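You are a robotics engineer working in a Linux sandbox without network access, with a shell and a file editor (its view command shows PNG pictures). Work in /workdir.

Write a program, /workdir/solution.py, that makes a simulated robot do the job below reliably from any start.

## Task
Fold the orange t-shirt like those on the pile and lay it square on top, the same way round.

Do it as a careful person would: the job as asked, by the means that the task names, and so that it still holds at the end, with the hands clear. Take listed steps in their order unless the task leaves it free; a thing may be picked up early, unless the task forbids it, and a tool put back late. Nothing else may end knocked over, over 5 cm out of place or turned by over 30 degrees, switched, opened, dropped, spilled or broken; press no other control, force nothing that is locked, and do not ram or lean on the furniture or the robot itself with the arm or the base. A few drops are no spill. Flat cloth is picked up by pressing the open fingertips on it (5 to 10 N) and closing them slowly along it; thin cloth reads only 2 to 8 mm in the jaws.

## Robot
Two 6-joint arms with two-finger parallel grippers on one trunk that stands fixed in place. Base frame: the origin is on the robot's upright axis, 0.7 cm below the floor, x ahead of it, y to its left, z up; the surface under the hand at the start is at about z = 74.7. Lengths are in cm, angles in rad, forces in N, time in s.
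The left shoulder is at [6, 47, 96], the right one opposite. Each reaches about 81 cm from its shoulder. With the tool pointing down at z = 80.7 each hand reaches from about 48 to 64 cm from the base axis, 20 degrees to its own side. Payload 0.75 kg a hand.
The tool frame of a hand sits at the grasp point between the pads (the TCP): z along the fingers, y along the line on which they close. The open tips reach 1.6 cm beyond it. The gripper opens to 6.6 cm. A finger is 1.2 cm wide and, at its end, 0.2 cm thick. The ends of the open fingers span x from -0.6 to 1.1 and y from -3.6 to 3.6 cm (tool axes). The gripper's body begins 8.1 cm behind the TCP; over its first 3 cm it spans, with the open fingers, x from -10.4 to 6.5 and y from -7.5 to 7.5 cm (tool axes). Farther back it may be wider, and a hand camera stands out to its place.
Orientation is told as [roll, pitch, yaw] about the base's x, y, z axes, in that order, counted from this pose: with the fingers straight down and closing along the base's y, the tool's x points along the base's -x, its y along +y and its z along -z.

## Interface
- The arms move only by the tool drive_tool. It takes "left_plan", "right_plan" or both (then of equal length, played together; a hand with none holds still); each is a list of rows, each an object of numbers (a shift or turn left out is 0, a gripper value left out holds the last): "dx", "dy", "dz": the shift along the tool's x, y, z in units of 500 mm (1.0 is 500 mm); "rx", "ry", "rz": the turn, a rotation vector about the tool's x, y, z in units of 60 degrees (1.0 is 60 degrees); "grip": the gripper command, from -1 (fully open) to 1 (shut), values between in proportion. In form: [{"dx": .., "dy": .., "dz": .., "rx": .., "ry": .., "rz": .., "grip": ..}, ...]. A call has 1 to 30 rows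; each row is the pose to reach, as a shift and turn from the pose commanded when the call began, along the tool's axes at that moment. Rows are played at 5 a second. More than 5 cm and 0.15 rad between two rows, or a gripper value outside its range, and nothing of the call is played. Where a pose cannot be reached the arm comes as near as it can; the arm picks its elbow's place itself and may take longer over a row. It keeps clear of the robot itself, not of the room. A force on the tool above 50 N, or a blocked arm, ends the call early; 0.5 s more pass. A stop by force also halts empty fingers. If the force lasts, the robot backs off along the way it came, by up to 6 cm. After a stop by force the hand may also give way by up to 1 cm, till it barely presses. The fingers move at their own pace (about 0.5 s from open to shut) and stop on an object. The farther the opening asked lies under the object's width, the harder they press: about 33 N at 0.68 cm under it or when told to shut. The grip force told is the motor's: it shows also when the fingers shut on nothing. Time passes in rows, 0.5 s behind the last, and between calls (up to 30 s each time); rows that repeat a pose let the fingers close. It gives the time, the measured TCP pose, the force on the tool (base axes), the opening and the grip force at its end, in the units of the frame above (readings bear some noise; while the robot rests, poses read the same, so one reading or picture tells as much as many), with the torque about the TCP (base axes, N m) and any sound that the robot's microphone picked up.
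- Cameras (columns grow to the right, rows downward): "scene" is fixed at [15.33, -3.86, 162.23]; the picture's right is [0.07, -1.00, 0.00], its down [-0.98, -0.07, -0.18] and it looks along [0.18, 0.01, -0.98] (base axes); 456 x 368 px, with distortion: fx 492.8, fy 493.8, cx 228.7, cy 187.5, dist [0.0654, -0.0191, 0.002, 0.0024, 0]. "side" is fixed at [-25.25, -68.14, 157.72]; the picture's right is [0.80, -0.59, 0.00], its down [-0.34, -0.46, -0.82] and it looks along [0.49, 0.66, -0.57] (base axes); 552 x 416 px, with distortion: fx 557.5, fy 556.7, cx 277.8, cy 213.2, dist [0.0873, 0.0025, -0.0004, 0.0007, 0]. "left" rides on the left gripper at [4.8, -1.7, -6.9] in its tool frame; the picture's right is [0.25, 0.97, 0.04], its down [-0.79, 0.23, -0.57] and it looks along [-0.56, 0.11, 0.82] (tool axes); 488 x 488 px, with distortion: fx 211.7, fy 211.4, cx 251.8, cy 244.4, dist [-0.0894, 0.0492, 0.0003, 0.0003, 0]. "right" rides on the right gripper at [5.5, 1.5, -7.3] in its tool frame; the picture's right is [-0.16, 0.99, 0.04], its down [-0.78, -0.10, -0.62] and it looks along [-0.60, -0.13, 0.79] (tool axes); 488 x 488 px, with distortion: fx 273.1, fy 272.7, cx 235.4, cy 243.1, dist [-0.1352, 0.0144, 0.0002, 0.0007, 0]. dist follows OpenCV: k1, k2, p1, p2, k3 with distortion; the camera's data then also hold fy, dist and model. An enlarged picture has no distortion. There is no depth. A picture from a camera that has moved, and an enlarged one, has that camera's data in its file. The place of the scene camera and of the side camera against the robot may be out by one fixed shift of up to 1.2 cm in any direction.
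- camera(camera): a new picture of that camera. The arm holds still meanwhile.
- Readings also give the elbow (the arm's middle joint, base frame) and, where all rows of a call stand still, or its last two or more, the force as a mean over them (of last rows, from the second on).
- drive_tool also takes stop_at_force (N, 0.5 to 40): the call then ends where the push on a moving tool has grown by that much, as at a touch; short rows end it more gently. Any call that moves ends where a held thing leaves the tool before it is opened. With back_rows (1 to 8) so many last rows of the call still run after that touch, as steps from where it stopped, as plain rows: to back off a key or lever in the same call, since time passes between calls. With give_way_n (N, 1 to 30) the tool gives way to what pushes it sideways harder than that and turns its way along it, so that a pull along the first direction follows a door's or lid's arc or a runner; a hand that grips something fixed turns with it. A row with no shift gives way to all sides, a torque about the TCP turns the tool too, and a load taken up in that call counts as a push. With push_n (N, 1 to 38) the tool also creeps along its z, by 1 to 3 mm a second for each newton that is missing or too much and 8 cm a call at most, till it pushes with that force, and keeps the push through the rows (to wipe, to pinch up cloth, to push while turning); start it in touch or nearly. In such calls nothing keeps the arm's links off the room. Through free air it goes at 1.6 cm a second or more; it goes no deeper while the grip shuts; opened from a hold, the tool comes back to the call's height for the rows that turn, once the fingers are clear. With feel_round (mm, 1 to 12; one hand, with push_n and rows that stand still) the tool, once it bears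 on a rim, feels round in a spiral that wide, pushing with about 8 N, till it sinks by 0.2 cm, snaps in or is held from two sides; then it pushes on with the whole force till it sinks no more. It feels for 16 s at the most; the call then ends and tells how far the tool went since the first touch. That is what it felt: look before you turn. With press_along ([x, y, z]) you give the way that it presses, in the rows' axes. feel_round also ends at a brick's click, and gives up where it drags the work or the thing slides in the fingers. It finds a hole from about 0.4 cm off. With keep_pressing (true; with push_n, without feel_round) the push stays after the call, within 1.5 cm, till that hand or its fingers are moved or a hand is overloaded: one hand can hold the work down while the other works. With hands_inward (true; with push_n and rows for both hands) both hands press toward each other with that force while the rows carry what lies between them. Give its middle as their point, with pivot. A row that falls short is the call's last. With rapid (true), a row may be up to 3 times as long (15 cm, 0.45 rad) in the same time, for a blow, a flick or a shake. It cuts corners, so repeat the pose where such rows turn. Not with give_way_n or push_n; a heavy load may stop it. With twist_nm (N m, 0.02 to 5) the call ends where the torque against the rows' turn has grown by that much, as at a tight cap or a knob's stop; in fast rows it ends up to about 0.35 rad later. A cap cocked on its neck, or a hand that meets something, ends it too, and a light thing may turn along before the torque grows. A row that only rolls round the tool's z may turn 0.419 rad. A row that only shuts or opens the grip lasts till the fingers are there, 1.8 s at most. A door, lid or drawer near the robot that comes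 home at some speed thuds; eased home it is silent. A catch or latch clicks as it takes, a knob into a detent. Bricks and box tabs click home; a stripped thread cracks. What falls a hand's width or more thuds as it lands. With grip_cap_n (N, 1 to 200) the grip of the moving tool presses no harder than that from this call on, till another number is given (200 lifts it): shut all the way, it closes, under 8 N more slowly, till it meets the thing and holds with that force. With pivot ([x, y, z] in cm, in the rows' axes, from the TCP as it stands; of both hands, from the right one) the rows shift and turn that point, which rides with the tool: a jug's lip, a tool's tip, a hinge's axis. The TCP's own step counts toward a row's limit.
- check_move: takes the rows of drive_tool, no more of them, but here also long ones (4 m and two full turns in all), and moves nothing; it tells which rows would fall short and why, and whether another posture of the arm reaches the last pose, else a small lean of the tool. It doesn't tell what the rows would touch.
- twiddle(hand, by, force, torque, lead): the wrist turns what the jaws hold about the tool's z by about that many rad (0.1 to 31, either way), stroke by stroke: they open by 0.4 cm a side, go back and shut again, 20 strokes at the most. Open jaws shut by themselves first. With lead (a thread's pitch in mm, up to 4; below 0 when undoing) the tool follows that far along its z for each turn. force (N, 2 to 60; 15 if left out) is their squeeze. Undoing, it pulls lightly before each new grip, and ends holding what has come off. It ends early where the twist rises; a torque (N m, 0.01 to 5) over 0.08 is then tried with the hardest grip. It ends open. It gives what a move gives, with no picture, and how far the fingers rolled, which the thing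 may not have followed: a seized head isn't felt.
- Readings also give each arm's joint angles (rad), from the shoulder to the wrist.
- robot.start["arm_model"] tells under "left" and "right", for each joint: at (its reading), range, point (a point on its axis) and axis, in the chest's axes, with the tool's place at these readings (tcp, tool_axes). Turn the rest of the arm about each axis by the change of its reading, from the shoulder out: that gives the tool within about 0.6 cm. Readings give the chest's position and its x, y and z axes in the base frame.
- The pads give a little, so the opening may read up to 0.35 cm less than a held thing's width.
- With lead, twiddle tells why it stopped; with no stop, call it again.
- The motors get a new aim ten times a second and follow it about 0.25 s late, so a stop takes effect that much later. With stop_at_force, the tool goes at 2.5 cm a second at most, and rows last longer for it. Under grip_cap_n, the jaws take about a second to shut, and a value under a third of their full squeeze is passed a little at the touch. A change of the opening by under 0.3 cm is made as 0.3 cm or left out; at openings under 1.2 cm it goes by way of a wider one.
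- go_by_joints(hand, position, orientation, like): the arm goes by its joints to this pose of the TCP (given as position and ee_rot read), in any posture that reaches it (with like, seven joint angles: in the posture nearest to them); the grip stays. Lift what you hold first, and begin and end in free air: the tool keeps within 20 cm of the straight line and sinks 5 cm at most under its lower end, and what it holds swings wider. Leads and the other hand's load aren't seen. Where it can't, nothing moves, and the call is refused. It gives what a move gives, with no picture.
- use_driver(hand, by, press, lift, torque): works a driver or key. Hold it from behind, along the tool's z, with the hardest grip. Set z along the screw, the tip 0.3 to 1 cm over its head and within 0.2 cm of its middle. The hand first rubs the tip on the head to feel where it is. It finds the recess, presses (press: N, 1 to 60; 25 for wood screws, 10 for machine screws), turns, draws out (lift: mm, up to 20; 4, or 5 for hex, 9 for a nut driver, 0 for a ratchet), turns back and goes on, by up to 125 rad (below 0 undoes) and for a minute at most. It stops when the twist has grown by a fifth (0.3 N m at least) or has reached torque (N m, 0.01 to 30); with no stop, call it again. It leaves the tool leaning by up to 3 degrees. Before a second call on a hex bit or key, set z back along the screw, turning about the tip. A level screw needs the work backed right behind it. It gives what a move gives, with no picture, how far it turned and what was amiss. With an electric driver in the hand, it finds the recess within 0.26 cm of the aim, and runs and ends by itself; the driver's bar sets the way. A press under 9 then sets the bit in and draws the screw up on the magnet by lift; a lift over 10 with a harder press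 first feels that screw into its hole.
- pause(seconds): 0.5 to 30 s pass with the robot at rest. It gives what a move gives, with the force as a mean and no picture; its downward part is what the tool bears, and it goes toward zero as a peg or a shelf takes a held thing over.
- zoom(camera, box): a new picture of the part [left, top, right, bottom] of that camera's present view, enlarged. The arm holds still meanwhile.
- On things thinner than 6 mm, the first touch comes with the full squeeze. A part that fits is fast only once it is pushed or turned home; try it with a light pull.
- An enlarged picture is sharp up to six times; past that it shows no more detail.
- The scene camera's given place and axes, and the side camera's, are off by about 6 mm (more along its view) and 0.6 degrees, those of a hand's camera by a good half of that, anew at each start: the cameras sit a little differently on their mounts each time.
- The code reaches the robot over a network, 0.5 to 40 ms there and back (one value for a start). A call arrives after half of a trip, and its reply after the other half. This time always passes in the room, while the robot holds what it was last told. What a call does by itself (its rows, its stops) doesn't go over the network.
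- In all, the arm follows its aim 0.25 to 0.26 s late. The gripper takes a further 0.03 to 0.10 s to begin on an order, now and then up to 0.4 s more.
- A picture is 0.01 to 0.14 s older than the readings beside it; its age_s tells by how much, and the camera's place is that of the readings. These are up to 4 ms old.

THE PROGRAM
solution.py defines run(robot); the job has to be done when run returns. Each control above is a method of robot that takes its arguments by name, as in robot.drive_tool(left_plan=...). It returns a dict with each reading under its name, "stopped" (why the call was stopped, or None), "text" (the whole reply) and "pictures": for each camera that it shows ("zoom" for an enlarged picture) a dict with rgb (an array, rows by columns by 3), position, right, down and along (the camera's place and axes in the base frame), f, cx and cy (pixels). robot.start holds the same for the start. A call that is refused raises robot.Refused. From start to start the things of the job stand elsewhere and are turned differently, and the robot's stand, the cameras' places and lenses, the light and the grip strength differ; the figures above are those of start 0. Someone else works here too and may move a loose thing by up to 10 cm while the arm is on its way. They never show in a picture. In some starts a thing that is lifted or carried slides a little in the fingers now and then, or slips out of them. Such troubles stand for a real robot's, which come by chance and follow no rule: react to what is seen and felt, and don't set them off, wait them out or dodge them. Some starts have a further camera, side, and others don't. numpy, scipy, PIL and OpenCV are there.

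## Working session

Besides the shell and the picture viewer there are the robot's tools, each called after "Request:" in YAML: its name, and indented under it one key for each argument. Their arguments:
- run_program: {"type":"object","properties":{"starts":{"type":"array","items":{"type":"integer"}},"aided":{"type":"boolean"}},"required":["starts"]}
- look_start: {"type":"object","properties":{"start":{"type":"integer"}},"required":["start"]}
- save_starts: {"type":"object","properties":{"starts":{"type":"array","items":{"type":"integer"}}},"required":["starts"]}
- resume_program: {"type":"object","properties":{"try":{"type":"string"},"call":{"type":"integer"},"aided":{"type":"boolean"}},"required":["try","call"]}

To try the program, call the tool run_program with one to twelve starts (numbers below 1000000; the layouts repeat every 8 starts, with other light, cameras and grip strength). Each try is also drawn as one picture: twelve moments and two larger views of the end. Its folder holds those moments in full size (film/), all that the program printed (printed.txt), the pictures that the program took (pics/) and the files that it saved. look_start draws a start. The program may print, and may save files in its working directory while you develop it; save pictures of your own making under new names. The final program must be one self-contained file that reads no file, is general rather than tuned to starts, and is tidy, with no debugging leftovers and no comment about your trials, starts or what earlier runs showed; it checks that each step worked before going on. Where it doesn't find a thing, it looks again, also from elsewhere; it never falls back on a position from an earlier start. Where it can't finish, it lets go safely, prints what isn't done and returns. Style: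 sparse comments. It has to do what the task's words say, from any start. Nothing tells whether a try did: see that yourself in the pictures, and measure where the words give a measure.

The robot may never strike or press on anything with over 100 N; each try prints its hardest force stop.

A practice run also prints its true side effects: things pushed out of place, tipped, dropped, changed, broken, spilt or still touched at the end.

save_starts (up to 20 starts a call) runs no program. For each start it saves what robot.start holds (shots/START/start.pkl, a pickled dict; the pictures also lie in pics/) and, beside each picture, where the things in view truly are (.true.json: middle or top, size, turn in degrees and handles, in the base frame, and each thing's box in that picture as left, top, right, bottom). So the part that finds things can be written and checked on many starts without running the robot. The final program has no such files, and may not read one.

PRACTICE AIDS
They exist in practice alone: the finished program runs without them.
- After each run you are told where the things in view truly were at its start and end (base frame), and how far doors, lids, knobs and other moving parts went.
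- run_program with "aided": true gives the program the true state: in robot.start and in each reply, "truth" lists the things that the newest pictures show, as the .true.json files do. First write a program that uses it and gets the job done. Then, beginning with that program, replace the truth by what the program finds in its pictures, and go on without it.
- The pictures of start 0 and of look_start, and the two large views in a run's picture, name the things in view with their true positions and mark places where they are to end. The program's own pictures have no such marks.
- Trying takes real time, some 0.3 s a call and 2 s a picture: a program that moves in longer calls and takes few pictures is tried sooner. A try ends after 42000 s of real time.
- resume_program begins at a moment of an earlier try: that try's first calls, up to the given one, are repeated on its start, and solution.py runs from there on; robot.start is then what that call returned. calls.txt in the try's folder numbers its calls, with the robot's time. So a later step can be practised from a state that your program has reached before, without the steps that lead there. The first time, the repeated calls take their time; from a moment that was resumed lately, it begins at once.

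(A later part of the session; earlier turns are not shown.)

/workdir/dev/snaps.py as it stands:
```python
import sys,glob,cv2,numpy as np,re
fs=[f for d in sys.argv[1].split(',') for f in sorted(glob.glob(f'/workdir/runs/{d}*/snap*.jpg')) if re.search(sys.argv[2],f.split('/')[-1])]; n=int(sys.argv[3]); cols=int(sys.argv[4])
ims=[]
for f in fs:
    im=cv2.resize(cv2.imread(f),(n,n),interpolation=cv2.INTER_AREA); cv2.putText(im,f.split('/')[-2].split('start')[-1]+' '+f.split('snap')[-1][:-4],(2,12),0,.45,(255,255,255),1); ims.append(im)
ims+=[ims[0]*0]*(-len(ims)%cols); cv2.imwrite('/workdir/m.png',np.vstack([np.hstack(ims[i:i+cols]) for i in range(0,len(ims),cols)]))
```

```bash
cd /workdir/dev; cat unfold.py fold.py
```

```text
HANG = 55


class Spreader(Bench):
    """Getting the shirt to lie open and face down."""

    def grip_at(self, sight, tip):
        way = sight.inward(tip)
        return tip + BITE * way, way

    def berth(self):
        """The pose in which the shirt is folded: where both hands reach it, clear of the pile."""
        y = max(np.clip(self.left_edge(40) + 4, 42.5, 44.5), self.pile_edge - HEM[0] + 4)
        return Pose(max(self.near_edge(y, y + HEM[0]) + 10.5, 39), y, np.pi / 2)

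    def trail(self, hand, sight, tip):
        """Lift the shirt by one tip and lower it halfway, so that its lowest tip lies free; gives the way it went."""
        self.pinch({hand: self.grip_at(sight, tip)}, gap=5.6)
        y = np.clip(self.pile_edge + 14, -3, 8)
        if hand is self.left:
            start, way = np.array([max(self.near_edge(y) + 16, 40), y]), np.array([0, 1])
        else:
            start, way = np.array([max(self.near_edge(y) + 6, 32), y]), np.array([1, 0])
        rot = upright(hand.outward(start))
        self.carry(*({hand: pose} for pose in (
            (hand.pos + 22 * UP, upright(hand.yaw)), (at(start, self.z + HANG + 6), rot), (None, None),
            (at(start, self.z + HANG - 1), rot), (at(start + 25 * way, self.z + HANG - 24), rot))))
        return way

    def drop(self, hand, way):
        self.carry({hand: (at(hand.pos[:2] + (12 if hand is self.left else 0) * way, self.z + 9), None)})
        self.let_go([hand], JAWS)
        self.lead = -way

    def take_pair(self):
        """Note how the hands are turned against the line between them; gives that line's turn."""
        angle = heading(self.left.pos - self.right.pos) - np.pi / 2
        for hand in self.hands:
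            hand.turned = np.clip(wrap(hand.yaw - angle + hand.side * .6), -1.1, 1.1) - hand.side * .6
        return wrap(angle)

    def pair(self, xs, ys, heights):
        """Poses of both hands with their fingertips at these places over the table."""
        places = np.broadcast_arrays(xs, ys, heights)
        return {h: (np.array([x, y, self.z + TIP + height]), upright(h.turned)) for h, x, y, height in zip(self.hands, *places)}

    def spread(self, hand, sight, tip):
        """Hold the shirt by this tip and by the one that then hangs lowest, and lay it down taut."""
        other = self.right if hand is self.left else self.left
        self.park([other])
        way = self.trail(hand, sight, tip)
        sight = self.glance('trail')
        tip = min(sight.tips(), key=lambda p: p @ way)
        if other.spare(tip) < 0 or distance(tip, hand.pos[:2]) < 14:
            return self.drop(hand, way)
        self.pinch({other: self.grip_at(sight, tip)}, gap=5.6)
        self.take_pair()
        y = min(max(self.pile_edge + 31, 10), self.left_edge(32) - 29)
        near = max(self.near_edge(y - 25, y + 25), 23) + 6
        apart = np.array([.5, -.5])
        self.carry({hand: (None, None), other: (other.pos + 14 * UP, None)}, self.pair(near + 26, y + 36 * apart, 34))
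        for span in np.arange(40, 58, 3.5):
            self.carry(self.pair(near + 26, y + span * apart, 34))
            reached = distance(self.left.seen_pos, self.right.seen_pos)
            log('span %.1f reached %.1f' % (span, reached))  #D
            if span - reached > 2.6:
                break
        ys = y + (reached - 1) * apart
        self.carry(self.pair(near + 30, ys, 31), self.pair(near + 7, ys, 6.5), self.pair(near, ys, 1.8))
        self.let_go(self.hands)
        self.lead = np.array([1, 0])

    def turn_over(self, sight, side):
        """Hang the shirt from a cuff and a hem corner and lay it away, so that its other side lies near and flat."""
        self.pinch({self.left: self.grip_at(sight, side.cuff), self.right: self.grip_at(sight, side.hem)}, gap=5.2)
        angle = self.take_pair()
        ys = self.berth().origin[1] + np.array([CUFF[0], HEM[0] + 2.5])
        near, far = max(self.near_edge(ys[0]) + 3, 28), min(self.far_edge(ys[0]) - 4, 70)
        centre, half = np.array([45, ys.mean()]), np.ptp(ys) / 2 * frame(angle / 2)[1]
        raised = {h: (h.pos + 16 * UP, upright(h.yaw)) for h in self.hands}
        midway = {h: (at(centre + h.side * half, self.z + 40), upright(h.outward(centre))) for h in self.hands}
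        hung = self.pair(near, ys, [51, 42])
        self.carry(raised, midway, self.pair(near + 8, ys, [54, 45]), hung, hung, hung)
        self.peek('hung')  #D
        self.carry(self.pair([far - 8, far - 12], ys, [12, 6]), self.pair([far, far - 8], ys, 3))
        self.let_go(self.hands)
        self.lead = np.array([0, -1])

    def within_reach(self, sight, side):
        return all(h.spare(tip + 2.5 * sight.inward(tip)) > 0 for h, tip in zip(self.hands, (side.cuff, side.hem)))

    def lies_open(self, sight, side):
        return side.sign > 0 and abs(side.pose.angle - np.pi / 2) < .6 and sight.area > 1200 and not sight.face_up

    def loosen(self, sight, sides):
        """One step towards a side that both hands can take."""
        sleeves = [s.sleeve for s in sides if self.left.spare(s.sleeve) > 0]
        if sleeves:
            return self.spread(self.left, sight, sleeves[0])
        tips = [t for t in sight.tips() if max(h.spare(t + 2.5 * sight.inward(t)) for h in self.hands) > 0]
        if not tips:
            raise Failed('the shirt lies out of reach')
        if self.lead is None or sight.area < 400:
            tip = next((t for t in tips if self.left.spare(t) > 0), tips[0])
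            hand = self.left if self.left.spare(tip) > 0 else max(self.hands, key=lambda h: h.spare(tip))
            return self.drop(hand, self.trail(hand, sight, tip))
        tip = max(tips[:5], key=lambda t: t @ self.lead)
        self.spread(self.right if distance(tip, self.right.shoulder[:2]) < 70 else self.left, sight, tip)
class Folder(Spreader):
    """Folding the open shirt: both sides in, then the hem up to the collar."""

    def side_grips(self, sight, pose, sign, cuff):
        """Where the hands pinch the cuff and the hem corner of one side."""
        out = sign * pose.axes[1]
        hem = sight.edge(pose.world([-35, 13 * sign]), -pose.axes[0])
        corner = sight.edge(hem + 2 * pose.axes[0] - 3 * out, out)
        return {h: (p - max(BITE, 28.1 - p[0]) * out, -out) for h, p in zip(self.hands, (cuff, corner))}

    def fold_over(self, creases, targets, heights, way):
        """Carry the pinched edges over their creases to the targets, and wipe them flat there."""
        rots = {h: h.reaching(at(xy, self.z + TIP + 2), upright(h.turned)) for h, xy in zip(self.hands, targets)}
        tops = np.add(heights, .9 * distance(creases, targets) - .5)
        for spots, levels, rounds in ((creases, tops, 2), (targets, heights, 2)):
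            self.rig.steer({h: (at(xy, self.z + level) - TIP * rots[h][:, 2], rots[h])
                            for h, xy, level in zip(self.hands, spots, levels)}, rounds, step=2, rest=1)
            self.check_hold(self.hands)
            self.peek('over')  #D
        self.rig.move({h: [(h.pos + at(.3 * way, 0), None, opening(2.5)), (h.pos + at(4.5 * way, 1), None)] for h in self.hands}, step=.9)
        self.peek('wiped')  #D
        self.rig.move({h: [(h.pos + 10 * UP, None)] for h in self.hands})

    def fold_side(self, pose, sign, held, lines, heights):
        """held: the pinched points of the open shirt; lines: how far from its middle the crease is to run at each."""
        creases = [pose.world([a, sign * line]) for (a, _), line in zip(held, lines)]
        targets = [pose.world([a, sign * (2 * line + .6) - c]) for (a, c), line in zip(held, lines)]
        log('fold side', sign, np.array(held).tolist(), lines, np.array(targets).tolist())  #D
        self.fold_over(creases, targets, heights, -sign * pose.axes[1])

    def fold_near(self, sight, side):
        """Take the near side, lay the shirt out afresh towards the robot and fold that side in."""
        grips = self.side_grips(sight, side.pose, 1, side.cuff)
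        self.pinch(grips)
        held = np.array([CUFF - [-1, distance(grips[self.left][0], side.cuff)], [HEM[0] + 2, HEM[1] - BITE]])
        for hand in self.hands:
            hand.turned = wrap(hand.yaw - side.pose.angle + np.pi / 2)
        pose = self.berth()
        x, ys = pose.origin[0], pose.world(held)[:, 1]
        far = min(self.far_edge(ys[0]) - 3, 71)
        hung = self.pair([far, 65], ys, [51, 42])
        self.carry({h: (h.pos + [4, 0, 14], None) for h in self.hands}, self.pair(54, ys, [53, 44]), hung, hung)
        self.peek('hung')  #D
        self.carry(self.pair([far - 9, 62], ys, [40, 31]), self.pair([x - 6, x - 1], ys, [17, 9]))
        self.rig.steer(self.pair([x - 17, x - 10], ys, [11, 5]), 1, step=2)
        self.peek('dragged')  #D
        self.rig.steer(self.pair([x - 17, x - 11], ys, [5, 2.5]), 1, step=2)
        sight = self.glance('laid')
        marks = along([ARMPIT, HEM, HEM - [0, 8]], -1)
        pose = refine(sight, pose, marks)
        log('laid', pose.origin, np.degrees(pose.angle), 'wanted', self.berth().origin, misfit(sight, pose, marks).round(1))  #D
        self.fold_side(pose, 1, held, (10.2, 8.4), (2, 1.9))
        return pose

    def fold_far(self, pose):
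        sight = self.look('near')
        body = np.concatenate([along([NAPE, NECK]), along([NAPE, NECK, SHOULDER], -1), along([ARMPIT, HEM, HEM_MIDDLE], -1)])
        pose = refine(sight, pose, body)
        near = sight.sides_at(pose, range(-42, -5, 3))[:, 0]
        log('half', pose.origin, np.degrees(pose.angle), 'near', near, 'fit', np.mean(misfit(sight, pose, body) < 1.5), sight.face_up)  #D
        expect(not sight.face_up and np.mean(misfit(sight, pose, body) < 1.5) > .7, 'the shirt does not lie flat')
        expect(5.5 < near.min() and near.max() < 12.5, 'the near side is not folded straight')
        cuff = max((sight.edge(pose.world([a, 0]), -pose.axes[1]) for a in range(-18, -12)), key=lambda p: -p @ pose.axes[1])
        grips = self.side_grips(sight, pose, -1, cuff)
        self.pinch(grips)
        for hand in self.hands:
            hand.turned = hand.yaw
        chest = near[-6:].mean()
        line = 9.6 + (9.6 - chest) / 2
        self.fold_side(pose, -1, [pose.local(grips[h][0]) for h in self.hands], (line, line - .3), (2.7, 2.1))
        return pose, chest

    def fold_hem(self, pose, chest):
        sight = self.look('far')
        places = np.arange(-43, -5)
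        slope, offset = np.polyfit(places[9:] + 20, sight.sides_at(pose, places[9:]).mean(1), 1)
        pose = Pose(*pose.world([-20, offset]), pose.angle + .6 * slope)
        pose = Pose(*pose.world([sight.ends_at(pose, np.arange(-7, 8), 0)[:, 0].reshape(3, 5).max(1)[::2].mean(), 0]), pose.angle)
        edges = sight.sides_at(pose, places)
        widths = edges[:, 0] - edges[:, 1]
        across = edges[1:4, ::-1].mean(0) + [2.3, -2.9]
        hems = sight.ends_at(pose, across, -30)[:, 1]
        log('strip', pose.origin, np.degrees(pose.angle), 'widths', widths[::3], 'middles', edges.mean(1)[::3], 'hems', hems, 'chest', chest)  #D
        expect(abs(widths[-18:].mean() - FOLDED.width) < 2.5 and abs(widths[2:] - FOLDED.width).max() < 4, 'the sides are not folded to width')
        held = np.column_stack([hems + 3.5, across])
        way = pose.axes[0]
        self.rig.move({self.right: [((32, -28, self.z + 26), upright(1.5))]})
        for hand, spot in zip(self.hands, pose.world(held)):
            # With this lean the outer finger scrapes the table and catches every layer.
            hand.turned = pose.angle - hand.side * np.pi / 2 - .15
            rot = hand.tilted(at(spot - 2.7 * way, self.z), hand.turned, turn([-.13 * hand.side, 0, 0]))[1]
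            self.pinch({hand: (spot, way)}, 5.4, {hand: rot})
            if hand is self.left:
                rot = hand.reaching(at(spot - 8 * way, self.z + TIP), upright(hand.turned))
                self.carry({hand: (at(spot, self.z + 2.5) - TIP * rot[:, 2], rot)})
        self.peek('hem')  #D
        # Both hands reach the collar only once the strip has been drawn along by its raised hem.
        rise, slack = 18, 6.6
        pull = max(d for d in np.arange(0, 14, .5) if not d or distance(pose.world(held[0] - [d, 0]), self.left.shoulder[:2]) < 73)
        self.carry({h: (at(pose.world(p + [slack - 2, 0]), self.z + rise + TIP), None) for h, p in zip(self.hands, held)}, step=2.5)
        goals = {}
        for hand, point in zip(self.hands, held):
            tips = at(pose.world(point - [pull, 0]), self.z + rise)
            rot = hand.reaching(tips + TIP * UP, upright(hand.turned))
            goals[hand] = tips - TIP * rot[:, 2], rot
        self.rig.steer(goals, step=2)
        self.peek('drawn')  #D
        drawn = np.mean([p[0] - pose.local(h.fingertips[:2])[0] for h, p in zip(self.hands, held)]) + slack
        n0 = self.tee['neck']; self.glance('drawn'); log('drawn', drawn, 'pull', pull, 'true', distance(n0, self.tee['neck']), [h.fingertips[2] - self.z for h in self.hands])  #D
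        pose = Pose(*pose.world([-drawn, 0]), pose.angle)
        ends = np.column_stack([np.full(2, -1.4 - 3.5) + hems.mean() - hems, across - across.mean() + edges[-18:].mean()])
        self.fold_over(pose.world((held + ends) / 2), pose.world(ends), (3.4, 3.4), way)
        return pose
```

```bash
cd /workdir/dev; cat stack.py shim.py exp5.py; cat both.sh
```

```text
class Stacker(Folder):
    """Laying the folded shirt on the pile."""

    def packet(self, sight, pose):
        """Pose of the middle of the folded shirt's crease, and the shirt's length and width."""
        pose = Pose(*middle(sight.mask), pose.angle)
        places = np.arange(-7, 8)
        for _ in range(2):
            sides, ends = sight.sides_at(pose, places), sight.ends_at(pose, places, 0)
            skew = (np.polyfit(places, sides.mean(1), 1)[0] - np.polyfit(places, ends[:, 1], 1)[0]) / 2
            pose = Pose(*pose.world([0, sides.mean()]), pose.angle + skew)
        length, width = np.percentile(ends[:, 0], 80) - ends[:, 1].mean(), np.mean(sides[:, 0] - sides[:, 1])
        log('packet', pose.origin, np.degrees(pose.angle), 'size %.1f %.1f' % (length, width), 'fill %.2f' % (sight.area / length / width), ends.T[:, ::2], sides.T[:, ::2], self.tee['corners'], self.tee['top_z'] - self.z)  #D
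        return Pose(*pose.world([ends[:, 1].mean(), 0]), pose.angle), length, width

    def scoop(self, crease, roll):
        """Slide one finger under the crease and shut the other onto it; gives how far off its middle they hold."""
        hand, way = self.right, at(crease.axes[0], 0)
        rot = upright(crease.angle, 1) @ turn(roll * UP)
        lower_tip = TIP * rot[:, 2] - 3.6 * rot[:, 1] * np.sign(rot[2, 1])
        pos = at(crease.origin, self.z) - 2 * way - lower_tip
        route = [(pos + 26 * UP, upright(hand.outward(pos) - .6)), (pos + 22 * UP, rot, OPEN), (pos + 4 * UP, rot)]
        expect(self.rig.move({hand: route}), 'the arm could not get to the crease')
        self.rig.steer({hand: (pos + UP, rot)})
        self.rig.move({hand: [(hand.pos - UP, None)]}, step=.3)
        self.rig.move({hand: [(hand.pos + 6.5 * way - .3 * UP, None)]}, step=.8)
        self.peek('slid')  #D
        self.rig.move({hand: [(None, None, SHUT)]}, rest=1)
        self.peek('shut')  #D
        self.check_hold([hand])
        return crease.local(hand.fingertips[:2])[1]

    def lay_on_pile(self, crease, length):
        """The shirt hangs from its crease; drawn back over the pile, it comes to lie face up."""
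        hand, pile, way = self.right, self.pile, crease.axes[0]
        roll = -np.pi / 2 if .3 < wrap(pile.angle - hand.outward(pile.centre)) < 2.5 else np.pi / 2
        offset = self.scoop(crease, roll)
        offset += self.offset; log('offset', offset)  #D

        def hanging(xy, height, facing):
            return {hand: hand.tilted(at(xy, self.z + height), facing, turn(-roll * UP))}

        def over(place, height):
            return hanging(pile.centre + np.array([place, -offset]) @ pile.axes, pile.height + height, pile.angle)
        start, facing, high = hand.fingertips[:2], crease.angle - np.pi, pile.height + 27
        midway = hand.shoulder[:2] + 44 * unit(start + pile.centre - 2 * hand.shoulder[:2])
        self.carry(hanging(start + 6 * way, 16, facing), hanging(start + 2 * way, 28, facing), step=2.5)
        self.peek('lifted')  #D
        self.carry(*(hanging(midway, high, a) for a in np.linspace(facing, wrap(pile.angle - .5) + .5, 4)), over(12, 27), step=2.5, rest=2)
        self.peek('above')  #D
        self.carry(over(12, 21), over(4, 20), over(-3, 15), step=2)
        self.covered = True
        self.rig.steer(over(-length / 2 - .8, 2.2), rounds=3, step=1.5)
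        self.peek('lain')  #D
        self.rig.move({hand: [(None, None, opening(4)), (hand.pos - at(3 * pile.axes[0], -3), None)]}, step=1)
        self.peek('out')  #D
        self.rig.move({hand: [(hand.pos + 12 * UP, None)]})

    def overhang(self):
        """How far cloth juts out over the pile: for each of two places on the left, the right, the collar's end and the crease."""
        views, pile = self.look('top', True).views, self.pile
        level = self.z + pile.height + .8
        for view in views:
            view.classify(level, self.top)
        sight, pose = Sight(views, level, polygon(pile.corners())), Pose(*pile.centre, pile.angle)
        over = np.concatenate([abs(sight.sides_at(pose, (5, -6))).T - pile.width / 2, abs(sight.ends_at(pose, (5, -5), 0)).T - pile.length / 2])
        top = max((t for t in self.truth.values() if 'folded' in t['name']), key=lambda t: t['top_z'], default=None)  #D
        log('overhang', over.tolist(), 'lime', [pose.local(p).round(1).tolist() for v in views for p, r in limes(v, level, 1.5)])  #D
        if top: log('true', pose.local(np.array(self.tee['corners'])[:, :2]).round(1).tolist(), 'pile', pose.local(np.array(top['corners'])[:, :2]).round(1).tolist(), 'neck', pose.local(self.tee['neck'][:2]), 'thick', self.tee['top_z'] - top['top_z'])  #D
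        return over

    def square_up(self, over):
        pile = self.pile
        pose = Pose(*pile.centre, pile.angle)
        places = [(over[k, i], [a, s * pile.width / 2], [0, s]) for k, s in enumerate((1, -1)) for i, a in enumerate((4, -5))]
        for amount, spot, out in sorted(places + [(over[3].max(), [-pile.length / 2, 0], [-1, 0])], reverse=True):
            if amount > 1.2:
                spot, out = pose.world(spot), out @ pose.axes
                self.shove(spot + (amount + 2.6) * out, spot + 1.1 * out, pile.height - 1.8)
class Shim:
    def __init__(self, robot):
        self._r = robot
        self.start = {'chest position': [0, 0, 96], **robot.start}
        self.start['arm_model'] = {n: {'point': [None, [6, 47 * s, 0]]} for n, s in (('left', 1), ('right', -1))}
        self.start['pictures'] = {k: {'rgb': np.zeros(s)} for k, s in (('scene', (368, 456)), ('left', (488, 488)), ('right', (488, 488)))}
        log('start keys', list(robot.start))
    def __getattr__(self, k): return getattr(self._r, k)


def run(robot):
    try: main(Shim(robot))
    except Exception:
        import traceback; log(traceback.format_exc()); print(traceback.format_exc()[-150:])
    pickle.dump(TRACK, open('track.pkl', 'wb')); log('real', time.time() - T0)
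DATA = {21: ([[22.0, -57.2], [81.3, -56.9], [80.8, 51.6], [21.5, 51.3]], 73.85, [[-0.0069, 0.0003, -0.0119, 0.1768, 0.3302, 0.8826], [0.0225, 0.0255, 0.0209, -0.0549, 0.0639, -0.0361], [0.0369, 0.0486, 0.0531, -0.0951, 0.0125, 0.1082], [0.0175, 0.0311, 0.0273, 0.0483, -0.0491, -0.1236], [0.028, 0.0524, 0.0539, 0.0127, -0.0621, 0.041], [0.0072, 0.0268, 0.0273, -0.2178, 0.1626, -0.3838], [0.0211, 0.0586, 0.0486, 0.2718, -0.193, -0.0694]]), 18: ([[25.7, -53.8], [75.4, -55.6], [79.3, 51.9], [29.6, 53.7]], 73.75, [[0.0004, -0.0174, -0.01, 0.3822, -0.8291, 0.7673], [-0.004, 0.0303, -0.0211, -0.4242, 0.095, 0.1735], [-0.0064, -0.0024, -0.0676, -0.0424, -0.009, -0.3493], [-0.0082, 0.0444, -0.0203, -0.0391, 0.2774, 0.0797], [0.0031, 0.0029, -0.0684, 0.1138, -0.1415, -0.2825], [-0.0108, 0.0481, -0.0149, -0.0335, 0.3399, -0.1413], [0.02, 0.0074, -0.0657, 0.3499, -0.3981, -0.178]])}



def main(robot):
    job = Stacker(robot); L, R = job.hands; rig = job.rig
    table, z, ERRORS = DATA[21 if robot.start['clock'] < 228 else 18]; log('clock', robot.start['clock'])
    job.table = np.array(table); job.top = polygon(job.table); job.z = 74.2 if type(robot._r).__name__ == 'Mock' else z; rig.floor = job.z - .6
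    job.known = V = job.shoot(True)
    if type(robot._r).__name__ != 'Mock':
        for v, e in zip(V, ERRORS): v.error = np.array(e); v.find_grain(job.z)
        log([len(p) for a, b, p in register(V[7:], V[:7], job.z, .01)[1]], [v.error for v in V[6:]])
    sight = job.interpret(V, 'survey')
    def peek(tag):
        if tag in ('hem', 'drawn') or job.late:
            job.late = True
            for h in job.hands: job.snap(tag + h.name[0], h.name, h.fingertips, 14)
    job.late = False
    job.peek = peek
    if robot.start['clock'] > 228:
        job.turn_over(sight, find_sides(sight)[0]); sight = job.look('over'); log([(s.sign, s.pose.angle) for s in find_sides(sight)], sight.face_up)
    side = next(s for s in find_sides(sight) if job.lies_open(sight, s))
    pose = job.fold_hem(*job.fold_far(job.fold_near(sight, side)))
    crease, length, width = job.packet(job.look('hem'), pose)
    job.watch(L, (64, crease.origin[1] + 20, 88), at(crease.origin, job.z))
    def peek(tag):
        if tag in ('slid', 'shut'): job.snap(tag, 'left', R.fingertips, 20)
        if tag == 'shut': rig.move({L: [(L.pos + [3, 10, 5], None)]})
        if tag == 'lifted': job.snap(tag, 'left', R.fingertips - 10 * UP, 36); job.park([L])
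        if tag in ('slid', 'shut', 'lifted'): return
        job.watch(L, (54, 22, 92), at(job.pile.centre, job.z + 12))
        job.snap(tag, 'left', at(job.pile.centre, job.z + (14 if tag == 'above' else 6)), 36); job.snap(tag, 'scene', at(job.pile.centre, job.z + 8), 38)
    job.peek = peek; job.offset = 0
    job.lay_on_pile(crease, length)
    job.square_up(job.overhang())
    job.overhang(); peek('end')
#!/bin/bash
# both.sh RUN startK lookregex scale cols snapregex px cols
cd /workdir/dev; python3 mont.py $1 $2 "$3" $4 $5 ${YY:-50,-14}; cp ../m.png ../m1.png; python3 snaps.py $1_$2 "$6" $7 $8; python3 -c "
import cv2,numpy as np
a,b=cv2.imread('/workdir/m1.png'),cv2.imread('/workdir/m.png'); w=max(a.shape[1],b.shape[1]); p=lambda i:np.pad(i,((0,0),(0,w-i.shape[1]),(0,0))); cv2.imwrite('/workdir/m.png',np.vstack([p(a),p(b)]))"
```

View /workdir/start0/pics/000_side.png

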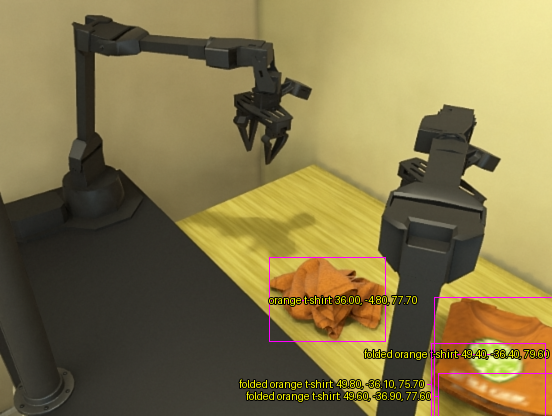

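```bash
cd /workdir; ls runs; ls runs/015_start21 | head -80; cat dev/off.py dev/mont.py dev/snaps.py dev/raw.py dev/mock.py dev/t_mock.py dev/exp6.py; ls dev/old; df -h /workdir | tail -1
```

```text
003_start0
004_start1
004_start2
004_start3
004_start5
005_start0
005_start1
005_start2
005_start3
005_start4
005_start5
005_start6
005_start7
006_start1
006_start10
006_start11
006_start12
006_start14
006_start15
006_start2
006_start4
006_start5
006_start8
007_start16
007_start17
007_start18
007_start19
007_start20
007_start21
007_start22
007_start23
007_start24
007_start25
007_start26
007_start27
008_start21
009_start21
010_start12
010_start14
010_start15
010_start16
010_start19
010_start20
010_start21
010_start22
010_start23
010_start25
010_start26
010_start27
011_start21
012_start21
013_start21
014_start21
015_start21
016_start21
017_start21
018_start21
calls.txt
film
film.png
log.txt
look01_survey.jpg
look01_survey.pkl
look02_laid.jpg
look02_laid.pkl
look03_near.jpg
look03_near.pkl
look04_far.jpg
look04_far.pkl
look09_drawn.jpg
look09_drawn.pkl
look16_hem.jpg
look16_hem.pkl
look26_top.jpg
look26_top.pkl
look29_top.jpg
look29_top.pkl
pics
printed.txt
snap05_heml.jpg
snap06_hemr.jpg
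snap07_drawnl.jpg
snap08_drawnr.jpg
snap10_overl.jpg
snap11_overr.jpg
snap12_overl.jpg
snap13_overr.jpg
snap14_wipedl.jpg
snap15_wipedr.jpg
snap17_slid.jpg
snap18_shut.jpg
snap19_lifted.jpg
snap20_above.jpg
snap21_above.jpg
snap22_lain.jpg
snap23_lain.jpg
snap24_out.jpg
snap25_out.jpg
snap27_shoved.jpg
snap28_shoved.jpg
snap30_end.jpg
snap31_end.jpg
solution.py
track.pkl
import os,sys,glob; os.makedirs('/tmp/mock',exist_ok=True); os.chdir('/tmp/mock')
for _f in ('motion','vision','scene','shirt','job'): exec(compile(open(f'/workdir/dev/{_f}.py').read(),_f+'.py','exec'))
def load_views(d):
    V=[]
    for tiles,tool,e in d['views']:
        v=View([{**t,'rgb':cv2.imdecode(t['rgb'],1)} for t in tiles],tool); v.error=e; V.append(v)
    return V
def load_look(f,full=False):
    d=pickle.load(open(f,'rb')); p=d['pile']; d['pile']=Block(p['centre'],p['angle'],p['length'],p['width'],p['height']); d['pile'].lime=p['lime']
    if full:
        V=load_views(d); top=polygon(d['table'])
        for v in V: v.classify(d['z'],top)
        s=Sight(V,d['z'],top,d['pile'])
    else:
        s=Sight.__new__(Sight); s.mask=np.unpackbits(d['mask']).reshape(GRID.shape[:2])>0; s.area=area(s.mask)
        s.depth=blur(ndimage.distance_transform_edt(s.mask)-ndimage.distance_transform_edt(~s.mask),.3)/SCALE
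    d['im']=cv2.imread(f[:-3]+'jpg'); d['tee']=next((t for t in d['truth'] if 'own_corners' in t),None)
    if not full:
        c=chroma(d['im'][...,::-1]); s.green=morph((c[...,0]<-.02)&(c[...,1]>.2),cv2.MORPH_CLOSE,.6)&s.mask
    return s,d
def line(im,pts,col,closed=True): cv2.polylines(im,[np.round(to_pixels(pts)*16).astype('i4')],closed,col,1,cv2.LINE_AA,4)
def dot(im,p,col,r=2): cv2.circle(im,tuple(np.round(to_pixels(p[:2])).astype(int).tolist()),r,col,-1)
def sheet(ims,cols,sc=1,box=(52,-26)):
    ims=[cv2.resize(i[30:360,(64-box[0])*5:(64-box[1])*5],None,fx=sc,fy=sc,interpolation=cv2.INTER_AREA if sc<1 else cv2.INTER_CUBIC) for i in ims]; ims+=[ims[0]*0]*(-len(ims)%cols)
    cv2.imwrite('/workdir/m.png',np.vstack([np.hstack(ims[i:i+cols]) for i in range(0,len(ims),cols)]))
def text(im,s,row=0): cv2.putText(im,s,(66,48+18*row),0,.55,(255,255,255),3); cv2.putText(im,s,(66,48+18*row),0,.55,(0,0,0),1)
import sys,glob,pickle,cv2,numpy as np,re
run=sys.argv[1]; starts=sys.argv[2].split(','); pat=sys.argv[3]; sc=float(sys.argv[4]); cols=int(sys.argv[5]) if len(sys.argv)>5 else 0
y0,y1=(int(v) for v in (sys.argv[6].split(',') if len(sys.argv)>6 else (52,-26)))
rows=[]
for k in starts:
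    row=[]
    for f in sorted(glob.glob(f'/workdir/runs/{run}_*{k}/look*.jpg')):
        if not re.search(pat,f.split('/')[-1]): continue
        im=cv2.imread(f); d=pickle.load(open(f[:-3]+'pkl','rb'))
        px=lambda p:(int((64-p[1])*5),int((88-p[0])*5))
        for t in d['truth']:
            if 'own_corners' in t:
                for i,c in enumerate(t['own_corners']): cv2.circle(im,px(c),3,[(255,0,0),(255,255,0),(0,255,0),(255,0,255)][i],-1)
        im=cv2.resize(im[40:355,(64-y0)*5:(64-y1)*5],None,fx=sc,fy=sc,interpolation=cv2.INTER_AREA if sc<1 else cv2.INTER_CUBIC)
        cv2.putText(im,f.split('/')[-2].split('start')[-1]+' '+f.split('look')[-1][:-4],(2,12),0,.45,(0,0,0),1); row.append(im)
    if row: rows.append(row)
if cols: a=sum(rows,[]); rows=[a[i:i+cols] for i in range(0,len(a),cols)]
n=max(map(len,rows)); cv2.imwrite('/workdir/m.png',np.vstack([np.hstack(r+[r[0]*0]*(n-len(r))) for r in rows]))
import sys,glob,cv2,numpy as np,re
fs=[f for d in sys.argv[1].split(',') for f in sorted(glob.glob(f'/workdir/runs/{d}*/snap*.jpg')) if re.search(sys.argv[2],f.split('/')[-1])]; n=int(sys.argv[3]); cols=int(sys.argv[4])
ims=[]
for f in fs:
    im=cv2.resize(cv2.imread(f),(n,n),interpolation=cv2.INTER_AREA); cv2.putText(im,f.split('/')[-2].split('start')[-1]+' '+f.split('snap')[-1][:-4],(2,12),0,.45,(255,255,255),1); ims.append(im)
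ims+=[ims[0]*0]*(-len(ims)%cols); cv2.imwrite('/workdir/m.png',np.vstack([np.hstack(ims[i:i+cols]) for i in range(0,len(ims),cols)]))
exec(open('/workdir/dev/off.py').read())
ims=[]; x,y,size=map(float,sys.argv[1].split(',')); n=int(sys.argv[2])
for spec in sys.argv[3:]:
    f,ks=spec.split(':'); d=pickle.load(open(glob.glob('/workdir/runs/'+f+'*.pkl')[0],'rb')); V=load_views(d)
    for k in ks:
        v=V[int(k)]; r=v.rays(np.array([[x,y]]),d['z']+1)[0]; w=unit(r); a=unit(np.cross(w,[1,0,.3])); b=np.cross(w,a); g=np.linspace(-size/2,size/2,n); R=r+g[None,:,None]*a+g[:,None,None]*b; im=np.zeros((n,n,3),'u1')
        for t in v.tiles:
            D=R@t['along']; o=cv2.remap(t['rgb'],(R@t['right']/D*t['f']+t['cx']).astype('f4'),(R@t['down']/D*t['f']+t['cy']).astype('f4'),cv2.INTER_CUBIC); im=np.maximum(im,o)
        ims.append(im[...,::-1])
cv2.imwrite('/workdir/m.png',np.hstack(ims))
"""Kinematic stand-in for the robot: only for catching Python errors and refused rows."""
import pickle, numpy as np, cv2, os, sys
from scipy.spatial.transform import Rotation as Rot
DOWN = np.diag([-1., 1., -1.])
sys.path.insert(0,'/workdir/dev'); from ik import ik, LIM
import traceback
def where(): return [f'{f.name}:{f.lineno}' for f in traceback.extract_stack() if f.filename=='solution.py' and f.name not in ('play','move','carry','run','main','steer')]
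class Refused(Exception): pass
class Mock:
    Refused = Refused
    def __init__(self, k=0):
        self.start = pickle.load(open(f'/workdir/shots/{k}/start.pkl', 'rb')); s = self.start
        self.z = 74.2; self.clock = 0
        self.pose = {h: [np.array(s[h + '_position']), Rot.from_euler('xyz', s[h + '_ee_rot']).as_matrix() @ DOWN, -1.] for h in ('left', 'right')}
        self.mount = {}; self.q = {h: ik(h, *self.pose[h][:2]) for h in self.pose}; self.said = set()
        for h in self.pose:
            p, R, _ = self.pose[h]; c = s['pictures'][h]
            self.mount[h] = {k: R.T @ (np.array(c[k]) - (p if k == 'position' else 0)) for k in ('position', 'right', 'down', 'along')}
        rng = np.random.default_rng(0); n = cv2.GaussianBlur(rng.normal(size=(1200, 1800)).astype('f4'), (0, 0), 9, sigmaY=2.); n /= n.std()
        self.wood = (np.array([200, 170, 120]) * (1 + .05 * n[..., None])).astype('f4')
        self.wood[~self.poly([[22, -60], [80, -60], [80, 48], [22, 48]])] = 60
        self.pile = np.array([48., -36]), .4
        self.shapes = []; self.tee = None; self.on_release = lambda: None
    def say(self, *a):
        k = (a[0], a[1], str(where()))
        if k not in self.said: self.said.add(k); print(*a, where())
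    def px(self, p): return ((np.array([110, 90]) - np.asarray(p, float)) * 10)[..., ::-1]
    def poly(self, p):
        m = np.zeros((1200, 1800), 'u1'); cv2.fillPoly(m, [self.px(p).astype('i4')], 1); return m > 0
    def reply(self, **kw):
        r = dict(stopped=None, text='', clock=self.clock); r.update(kw)
        for h, (p, R, g) in self.pose.items():
            q = p.copy(); q[2] = max(q[2], self.z + 1.6 * -R[2, 2])
            r.update({h + '_position': q.tolist(), h + '_ee_rot': Rot.from_matrix(R @ DOWN.T).as_euler('xyz').tolist(), h + '_finger_gap': max(.4, 3.3 * (1 - g)), h + '_contact_force': [0, 0, 0]})
        return r
    def drive_tool(self, left_plan=None, right_plan=None, **o):
        stopped = None; released = False
        if left_plan and right_plan: assert len(left_plan) == len(right_plan)
        for h, plan in (('left', left_plan), ('right', right_plan)):
            if not plan: continue
            assert 1 <= len(plan) <= 30
            p0, R0, g0 = self.pose[h]; sh = np.array([6, 47 if h == 'left' else -47, 96]); k = 3 if o.get('rapid') else 1
            for row in plan:
                p = p0 + R0 @ np.array([row['dx'], row['dy'], row['dz']]) * 50; R = R0 @ Rot.from_rotvec(np.array([row['rx'], row['ry'], row['rz']]) * np.pi / 3).as_matrix()
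                assert np.linalg.norm(p - self.pose[h][0]) <= 5 * k and Rot.from_matrix(R.T @ self.pose[h][1]).magnitude() <= .15 * k and abs(row['grip']) <= 1, (h, p, self.pose[h][0], Rot.from_matrix(R.T @ self.pose[h][1]).magnitude())
                if np.linalg.norm(p - 20 * R[:, 2] - sh) > 60.2: self.say('out of reach', h, p)
                q = ik(h, p, R, self.q[h]); bad = (q < LIM[:, 0] + .02) | (q > LIM[:, 1] - [0, 0, 0, .1, .05, .1]) | (abs(q) > 2.95)
                if bad[[0, 1, 3, 4, 5]].any(): self.say('limit', h, np.flatnonzero(bad) + 1, p.round(), q.round(2))
                if abs(q - self.q[h]).max() > .6: self.say('fast', h, p.round(), q.round(2))
                self.q[h] = q
                self.pose[h] = [p, R, row['grip']]
                if o.get('stop_at_force') and p[2] < self.z + 1.6: stopped = 'force'; break
            released |= g0 > .9 and self.pose[h][2] < .5
        self.clock += len(left_plan or right_plan) * .2 + .5
        if released: self.on_release()
        return self.reply(stopped=stopped)
    def go_by_joints(self, hand, position, orientation):
        self.pose[hand][:2] = np.array(position), Rot.from_euler('xyz', orientation).as_matrix() @ DOWN; self.q[hand] = ik(hand, *self.pose[hand][:2]); return self.reply()
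    def zoom(self, camera, box):
        c = dict(self.start['pictures'][camera])
        if camera in self.pose:
            p, R, _ = self.pose[camera]; c.update({k: R @ v + (p if k == 'position' else 0) for k, v in self.mount[camera].items()})
        w, h = 2 * (box[2] - box[0]), 2 * (box[3] - box[1]); f, cx, cy = 2 * c['f'], 2 * (c['cx'] - box[0]), 2 * (c['cy'] - box[1])
        u, v = np.meshgrid(np.arange(w), np.arange(h)); d = ((u - cx) / f)[..., None] * np.array(c['right']) + ((v - cy) / f)[..., None] * np.array(c['down']) + np.array(c['along']); e = np.array(c['position'])
        def hit(z): return e[:2] + d[..., :2] * ((z - e[2]) / np.minimum(d[..., 2], -.01))[..., None]
        tex = self.wood.copy()
        for pts, col in self.shapes: tex[self.poly(pts)] = col
        q = self.px(hit(self.z)).astype('f4'); rgb = cv2.remap(tex, q[..., 0], q[..., 1], cv2.INTER_LINEAR, borderValue=(60, 60, 60))
        ce, a = self.pile; A = np.array([[np.cos(a), np.sin(a)], [-np.sin(a), np.cos(a)]])
        for hh in (0, 1.4, 2.8, 4.2, 5.6):
            l = (hit(self.z + hh) - ce) @ A.T; rgb[(abs(l) < [10.8, 9.7]).all(-1)] = (200, 105, 45)
        rgb[np.linalg.norm(l - [-3.6, 0], axis=-1) < 4.3] = (160, 200, 80)
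        out = dict(rgb=rgb.clip(0, 255).astype('u1'), f=f, cx=cx, cy=cy, **{k: c[k] for k in ('position', 'right', 'down', 'along')})
        return self.reply(pictures={'zoom': out}, truth=[self.tee] if self.tee else [])
    def camera(self, camera):
        r = self.zoom(camera, [0, 0, 244, 244]); r['pictures'][camera] = r['pictures']['zoom']; return r
ORANGE = (200, 105, 45)
HALF = np.array([[0, 5.5], [-3.5, 15], [-9, 23.5], [-17, 19], [-15, 15.5], [-43, 16]]); FLAT = np.vstack([HALF, HALF[::-1] * [1, -1]])
DIAG = np.vstack([HALF, [[-15, -16], [-9, -23.5], [-3.5, -15], [0, -5.5]]])
def place(p, xy, a): return np.array(p) @ np.array([[np.cos(a), np.sin(a)], [-np.sin(a), np.cos(a)]]) + xy
def load():
    os.makedirs('/tmp/mock', exist_ok=True); os.chdir('/tmp/mock'); ns = {}; exec(compile(open('/workdir/solution.py').read(), 'solution.py', 'exec'), ns); return ns
import sys; sys.path.insert(0,'/workdir/dev')
from mock import *
ns=load(); m=Mock()
H=ns['HALF']; F=np.vstack([H,H[::-1]*[1,-1]])
def state(poly):
    m.shapes=[(poly,ORANGE)] if poly is not None else []; m.tee=dict(name='orange t-shirt',top_z=76,corners=[[0,0,0]],own_corners=[],neck=[49,39,0],lies_open=.5)
A=F.copy(); A[:,1]=A[:,1].clip(None,9.5); B=A.copy(); B[:,1]=B[:,1].clip(-9.5); P=B.copy(); P[:,0]=P[:,0].clip(-22.6)
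S=dict(laid=place(F,[39,43],1.55),near=place(A,[39,43],1.55),far=place(B,[39,43],1.55),hem=place(P,[39,24],1.55),shoved=place(P,[39,26],1.55),top=None)
state(place(F,[51 if len(sys.argv)<2 else 44,39],1.5))
for name in ('look','glance'):
    def lk(self,tag,*a,f=getattr(ns['Bench'],name)):
        if tag in S: state(S[tag])
        return f(self,tag,*a)
    setattr(ns['Bench'],name,lk)
m.start["clock"]=float(sys.argv[1]) if len(sys.argv)>1 else 0; ns["run"](m)
def main(robot):
    job = Stacker(robot); L, R = job.hands; rig = job.rig; job.z = z = 73.85; rig.floor = z - .6
    for h in job.hands: rig.settle(h)
    crease = Pose(42.27, 2.57, np.radians(87.4)); way = crease.axes[0]; w3 = at(way, 0)
    job.watch(L, (58, 34, 90), (42, 5, 85))
    def see(tag):
        job.snap(V + tag, 'left', at(R.fingertips, (R.fingertips[2] + z) / 2 + 2), 34)
    roll = np.pi / 2
    def hanging(xy, height): return {R: R.tilted(at(xy, z + height), crease.angle - np.pi, turn(-roll * UP))}
    if V == 'a':
        rot = upright(crease.angle, 1.05) @ turn(roll * UP)
        pos = at(crease.origin, z) - 2 * w3 - (TIP * rot[:, 2] - 3.6 * rot[:, 1] * np.sign(rot[2, 1]))
        rig.move({R: [(pos + 26 * UP, upright(R.outward(pos) - .6)), (pos + 22 * UP, rot, OPEN), (pos + 4 * UP, rot)]})
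        rig.steer({R: (pos + UP, rot)})
        rig.move({R: [(R.pos - UP, None)]}, step=.3)
        rig.move({R: [(R.pos + 4.2 * w3 - .3 * UP, None), (R.pos + 3.7 * w3, None, SHUT)]}, step=.8, rest=2)
        see('shut'); start = R.fingertips[:2]
        for d, h in ((4, 8), (10, 15), (13, 22), (8, 29)):
            job.carry(hanging(start + d * way, h), step=2); see('h%d' % h)
    if V == 'b':
        spot = crease.world([4.5, 0])
        rot = upright(crease.angle, .3) @ turn(roll * UP)
        job.pinch({R: (spot, way)}, 6.5, {R: rot})
        see('shut'); start = R.fingertips[:2]
        for d, h in ((3, 8), (7, 15), (9, 22), (4, 29)):
            job.carry(hanging(start + d * way, h), step=2); see('h%d' % h)
    if V == 'c':
        spot = crease.world([4, -1.2])
        rot = upright(crease.angle - np.pi / 2, .8) @ turn([-.13, 0, 0])
        job.pinch({R: (spot, way)}, 6.5, {R: rot})
        see('shut'); start = R.pos
        for d, h in ((3, 8), (7, 15), (9, 22), (4, 29)):
            job.carry({R: (start + d * w3 + h * UP, upright(crease.angle - np.pi / 2, .8))}, step=2); see('h%d' % h)
    job.carry({R: (R.pos + [0, -12, 3], None)}, step=2.5, rest=4); see('end'); job.snap(V + 'end', 'scene', R.fingertips - 10 * UP, 34)
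base0.py
exp1.py
exp2.py
exp3.py
exp4.py
fold.py
job.py
motion.py
scene.py
t_cache.py
t_cal.py
t_col.py
t_sift.py
t_tpl.py
/dev/vda        252G  2.5G   79G   4% /
```

```bash
cd /workdir/dev; ls ../runs/009_start21 ../runs/014_start21 | grep snap | tr '\n' ' '; python3 snaps.py 014_start21,015_start21 "shut|lifted|above|lain|out|end" 300 5
```

```text
snap02_before.jpg snap03_after.jpg snap04_top.jpg snap05_down.jpg snap06_wiped.jpg snap08_before.jpg snap09_after.jpg snap11_slid.jpg snap12_slid.jpg snap13_shut.jpg snap14_shut.jpg snap15_over.jpg snap16_over.jpg snap17_half.jpg snap18_half.jpg snap19_laid.jpg snap20_laid.jpg snap21_out.jpg snap22_out.jpg snap23_patted.jpg snap24_patted.jpg snap03_wiped.jpg snap05_wiped.jpg snap08_wiped.jpg snap10_shoved.jpg snap12_slid.jpg snap13_shut.jpg snap14_above.jpg snap15_above.jpg snap16_lain.jpg snap17_lain.jpg snap18_out.jpg snap19_out.jpg snap21_shoved.jpg snap22_shoved.jpg snap24_end.jpg snap25_end.jpg 
```

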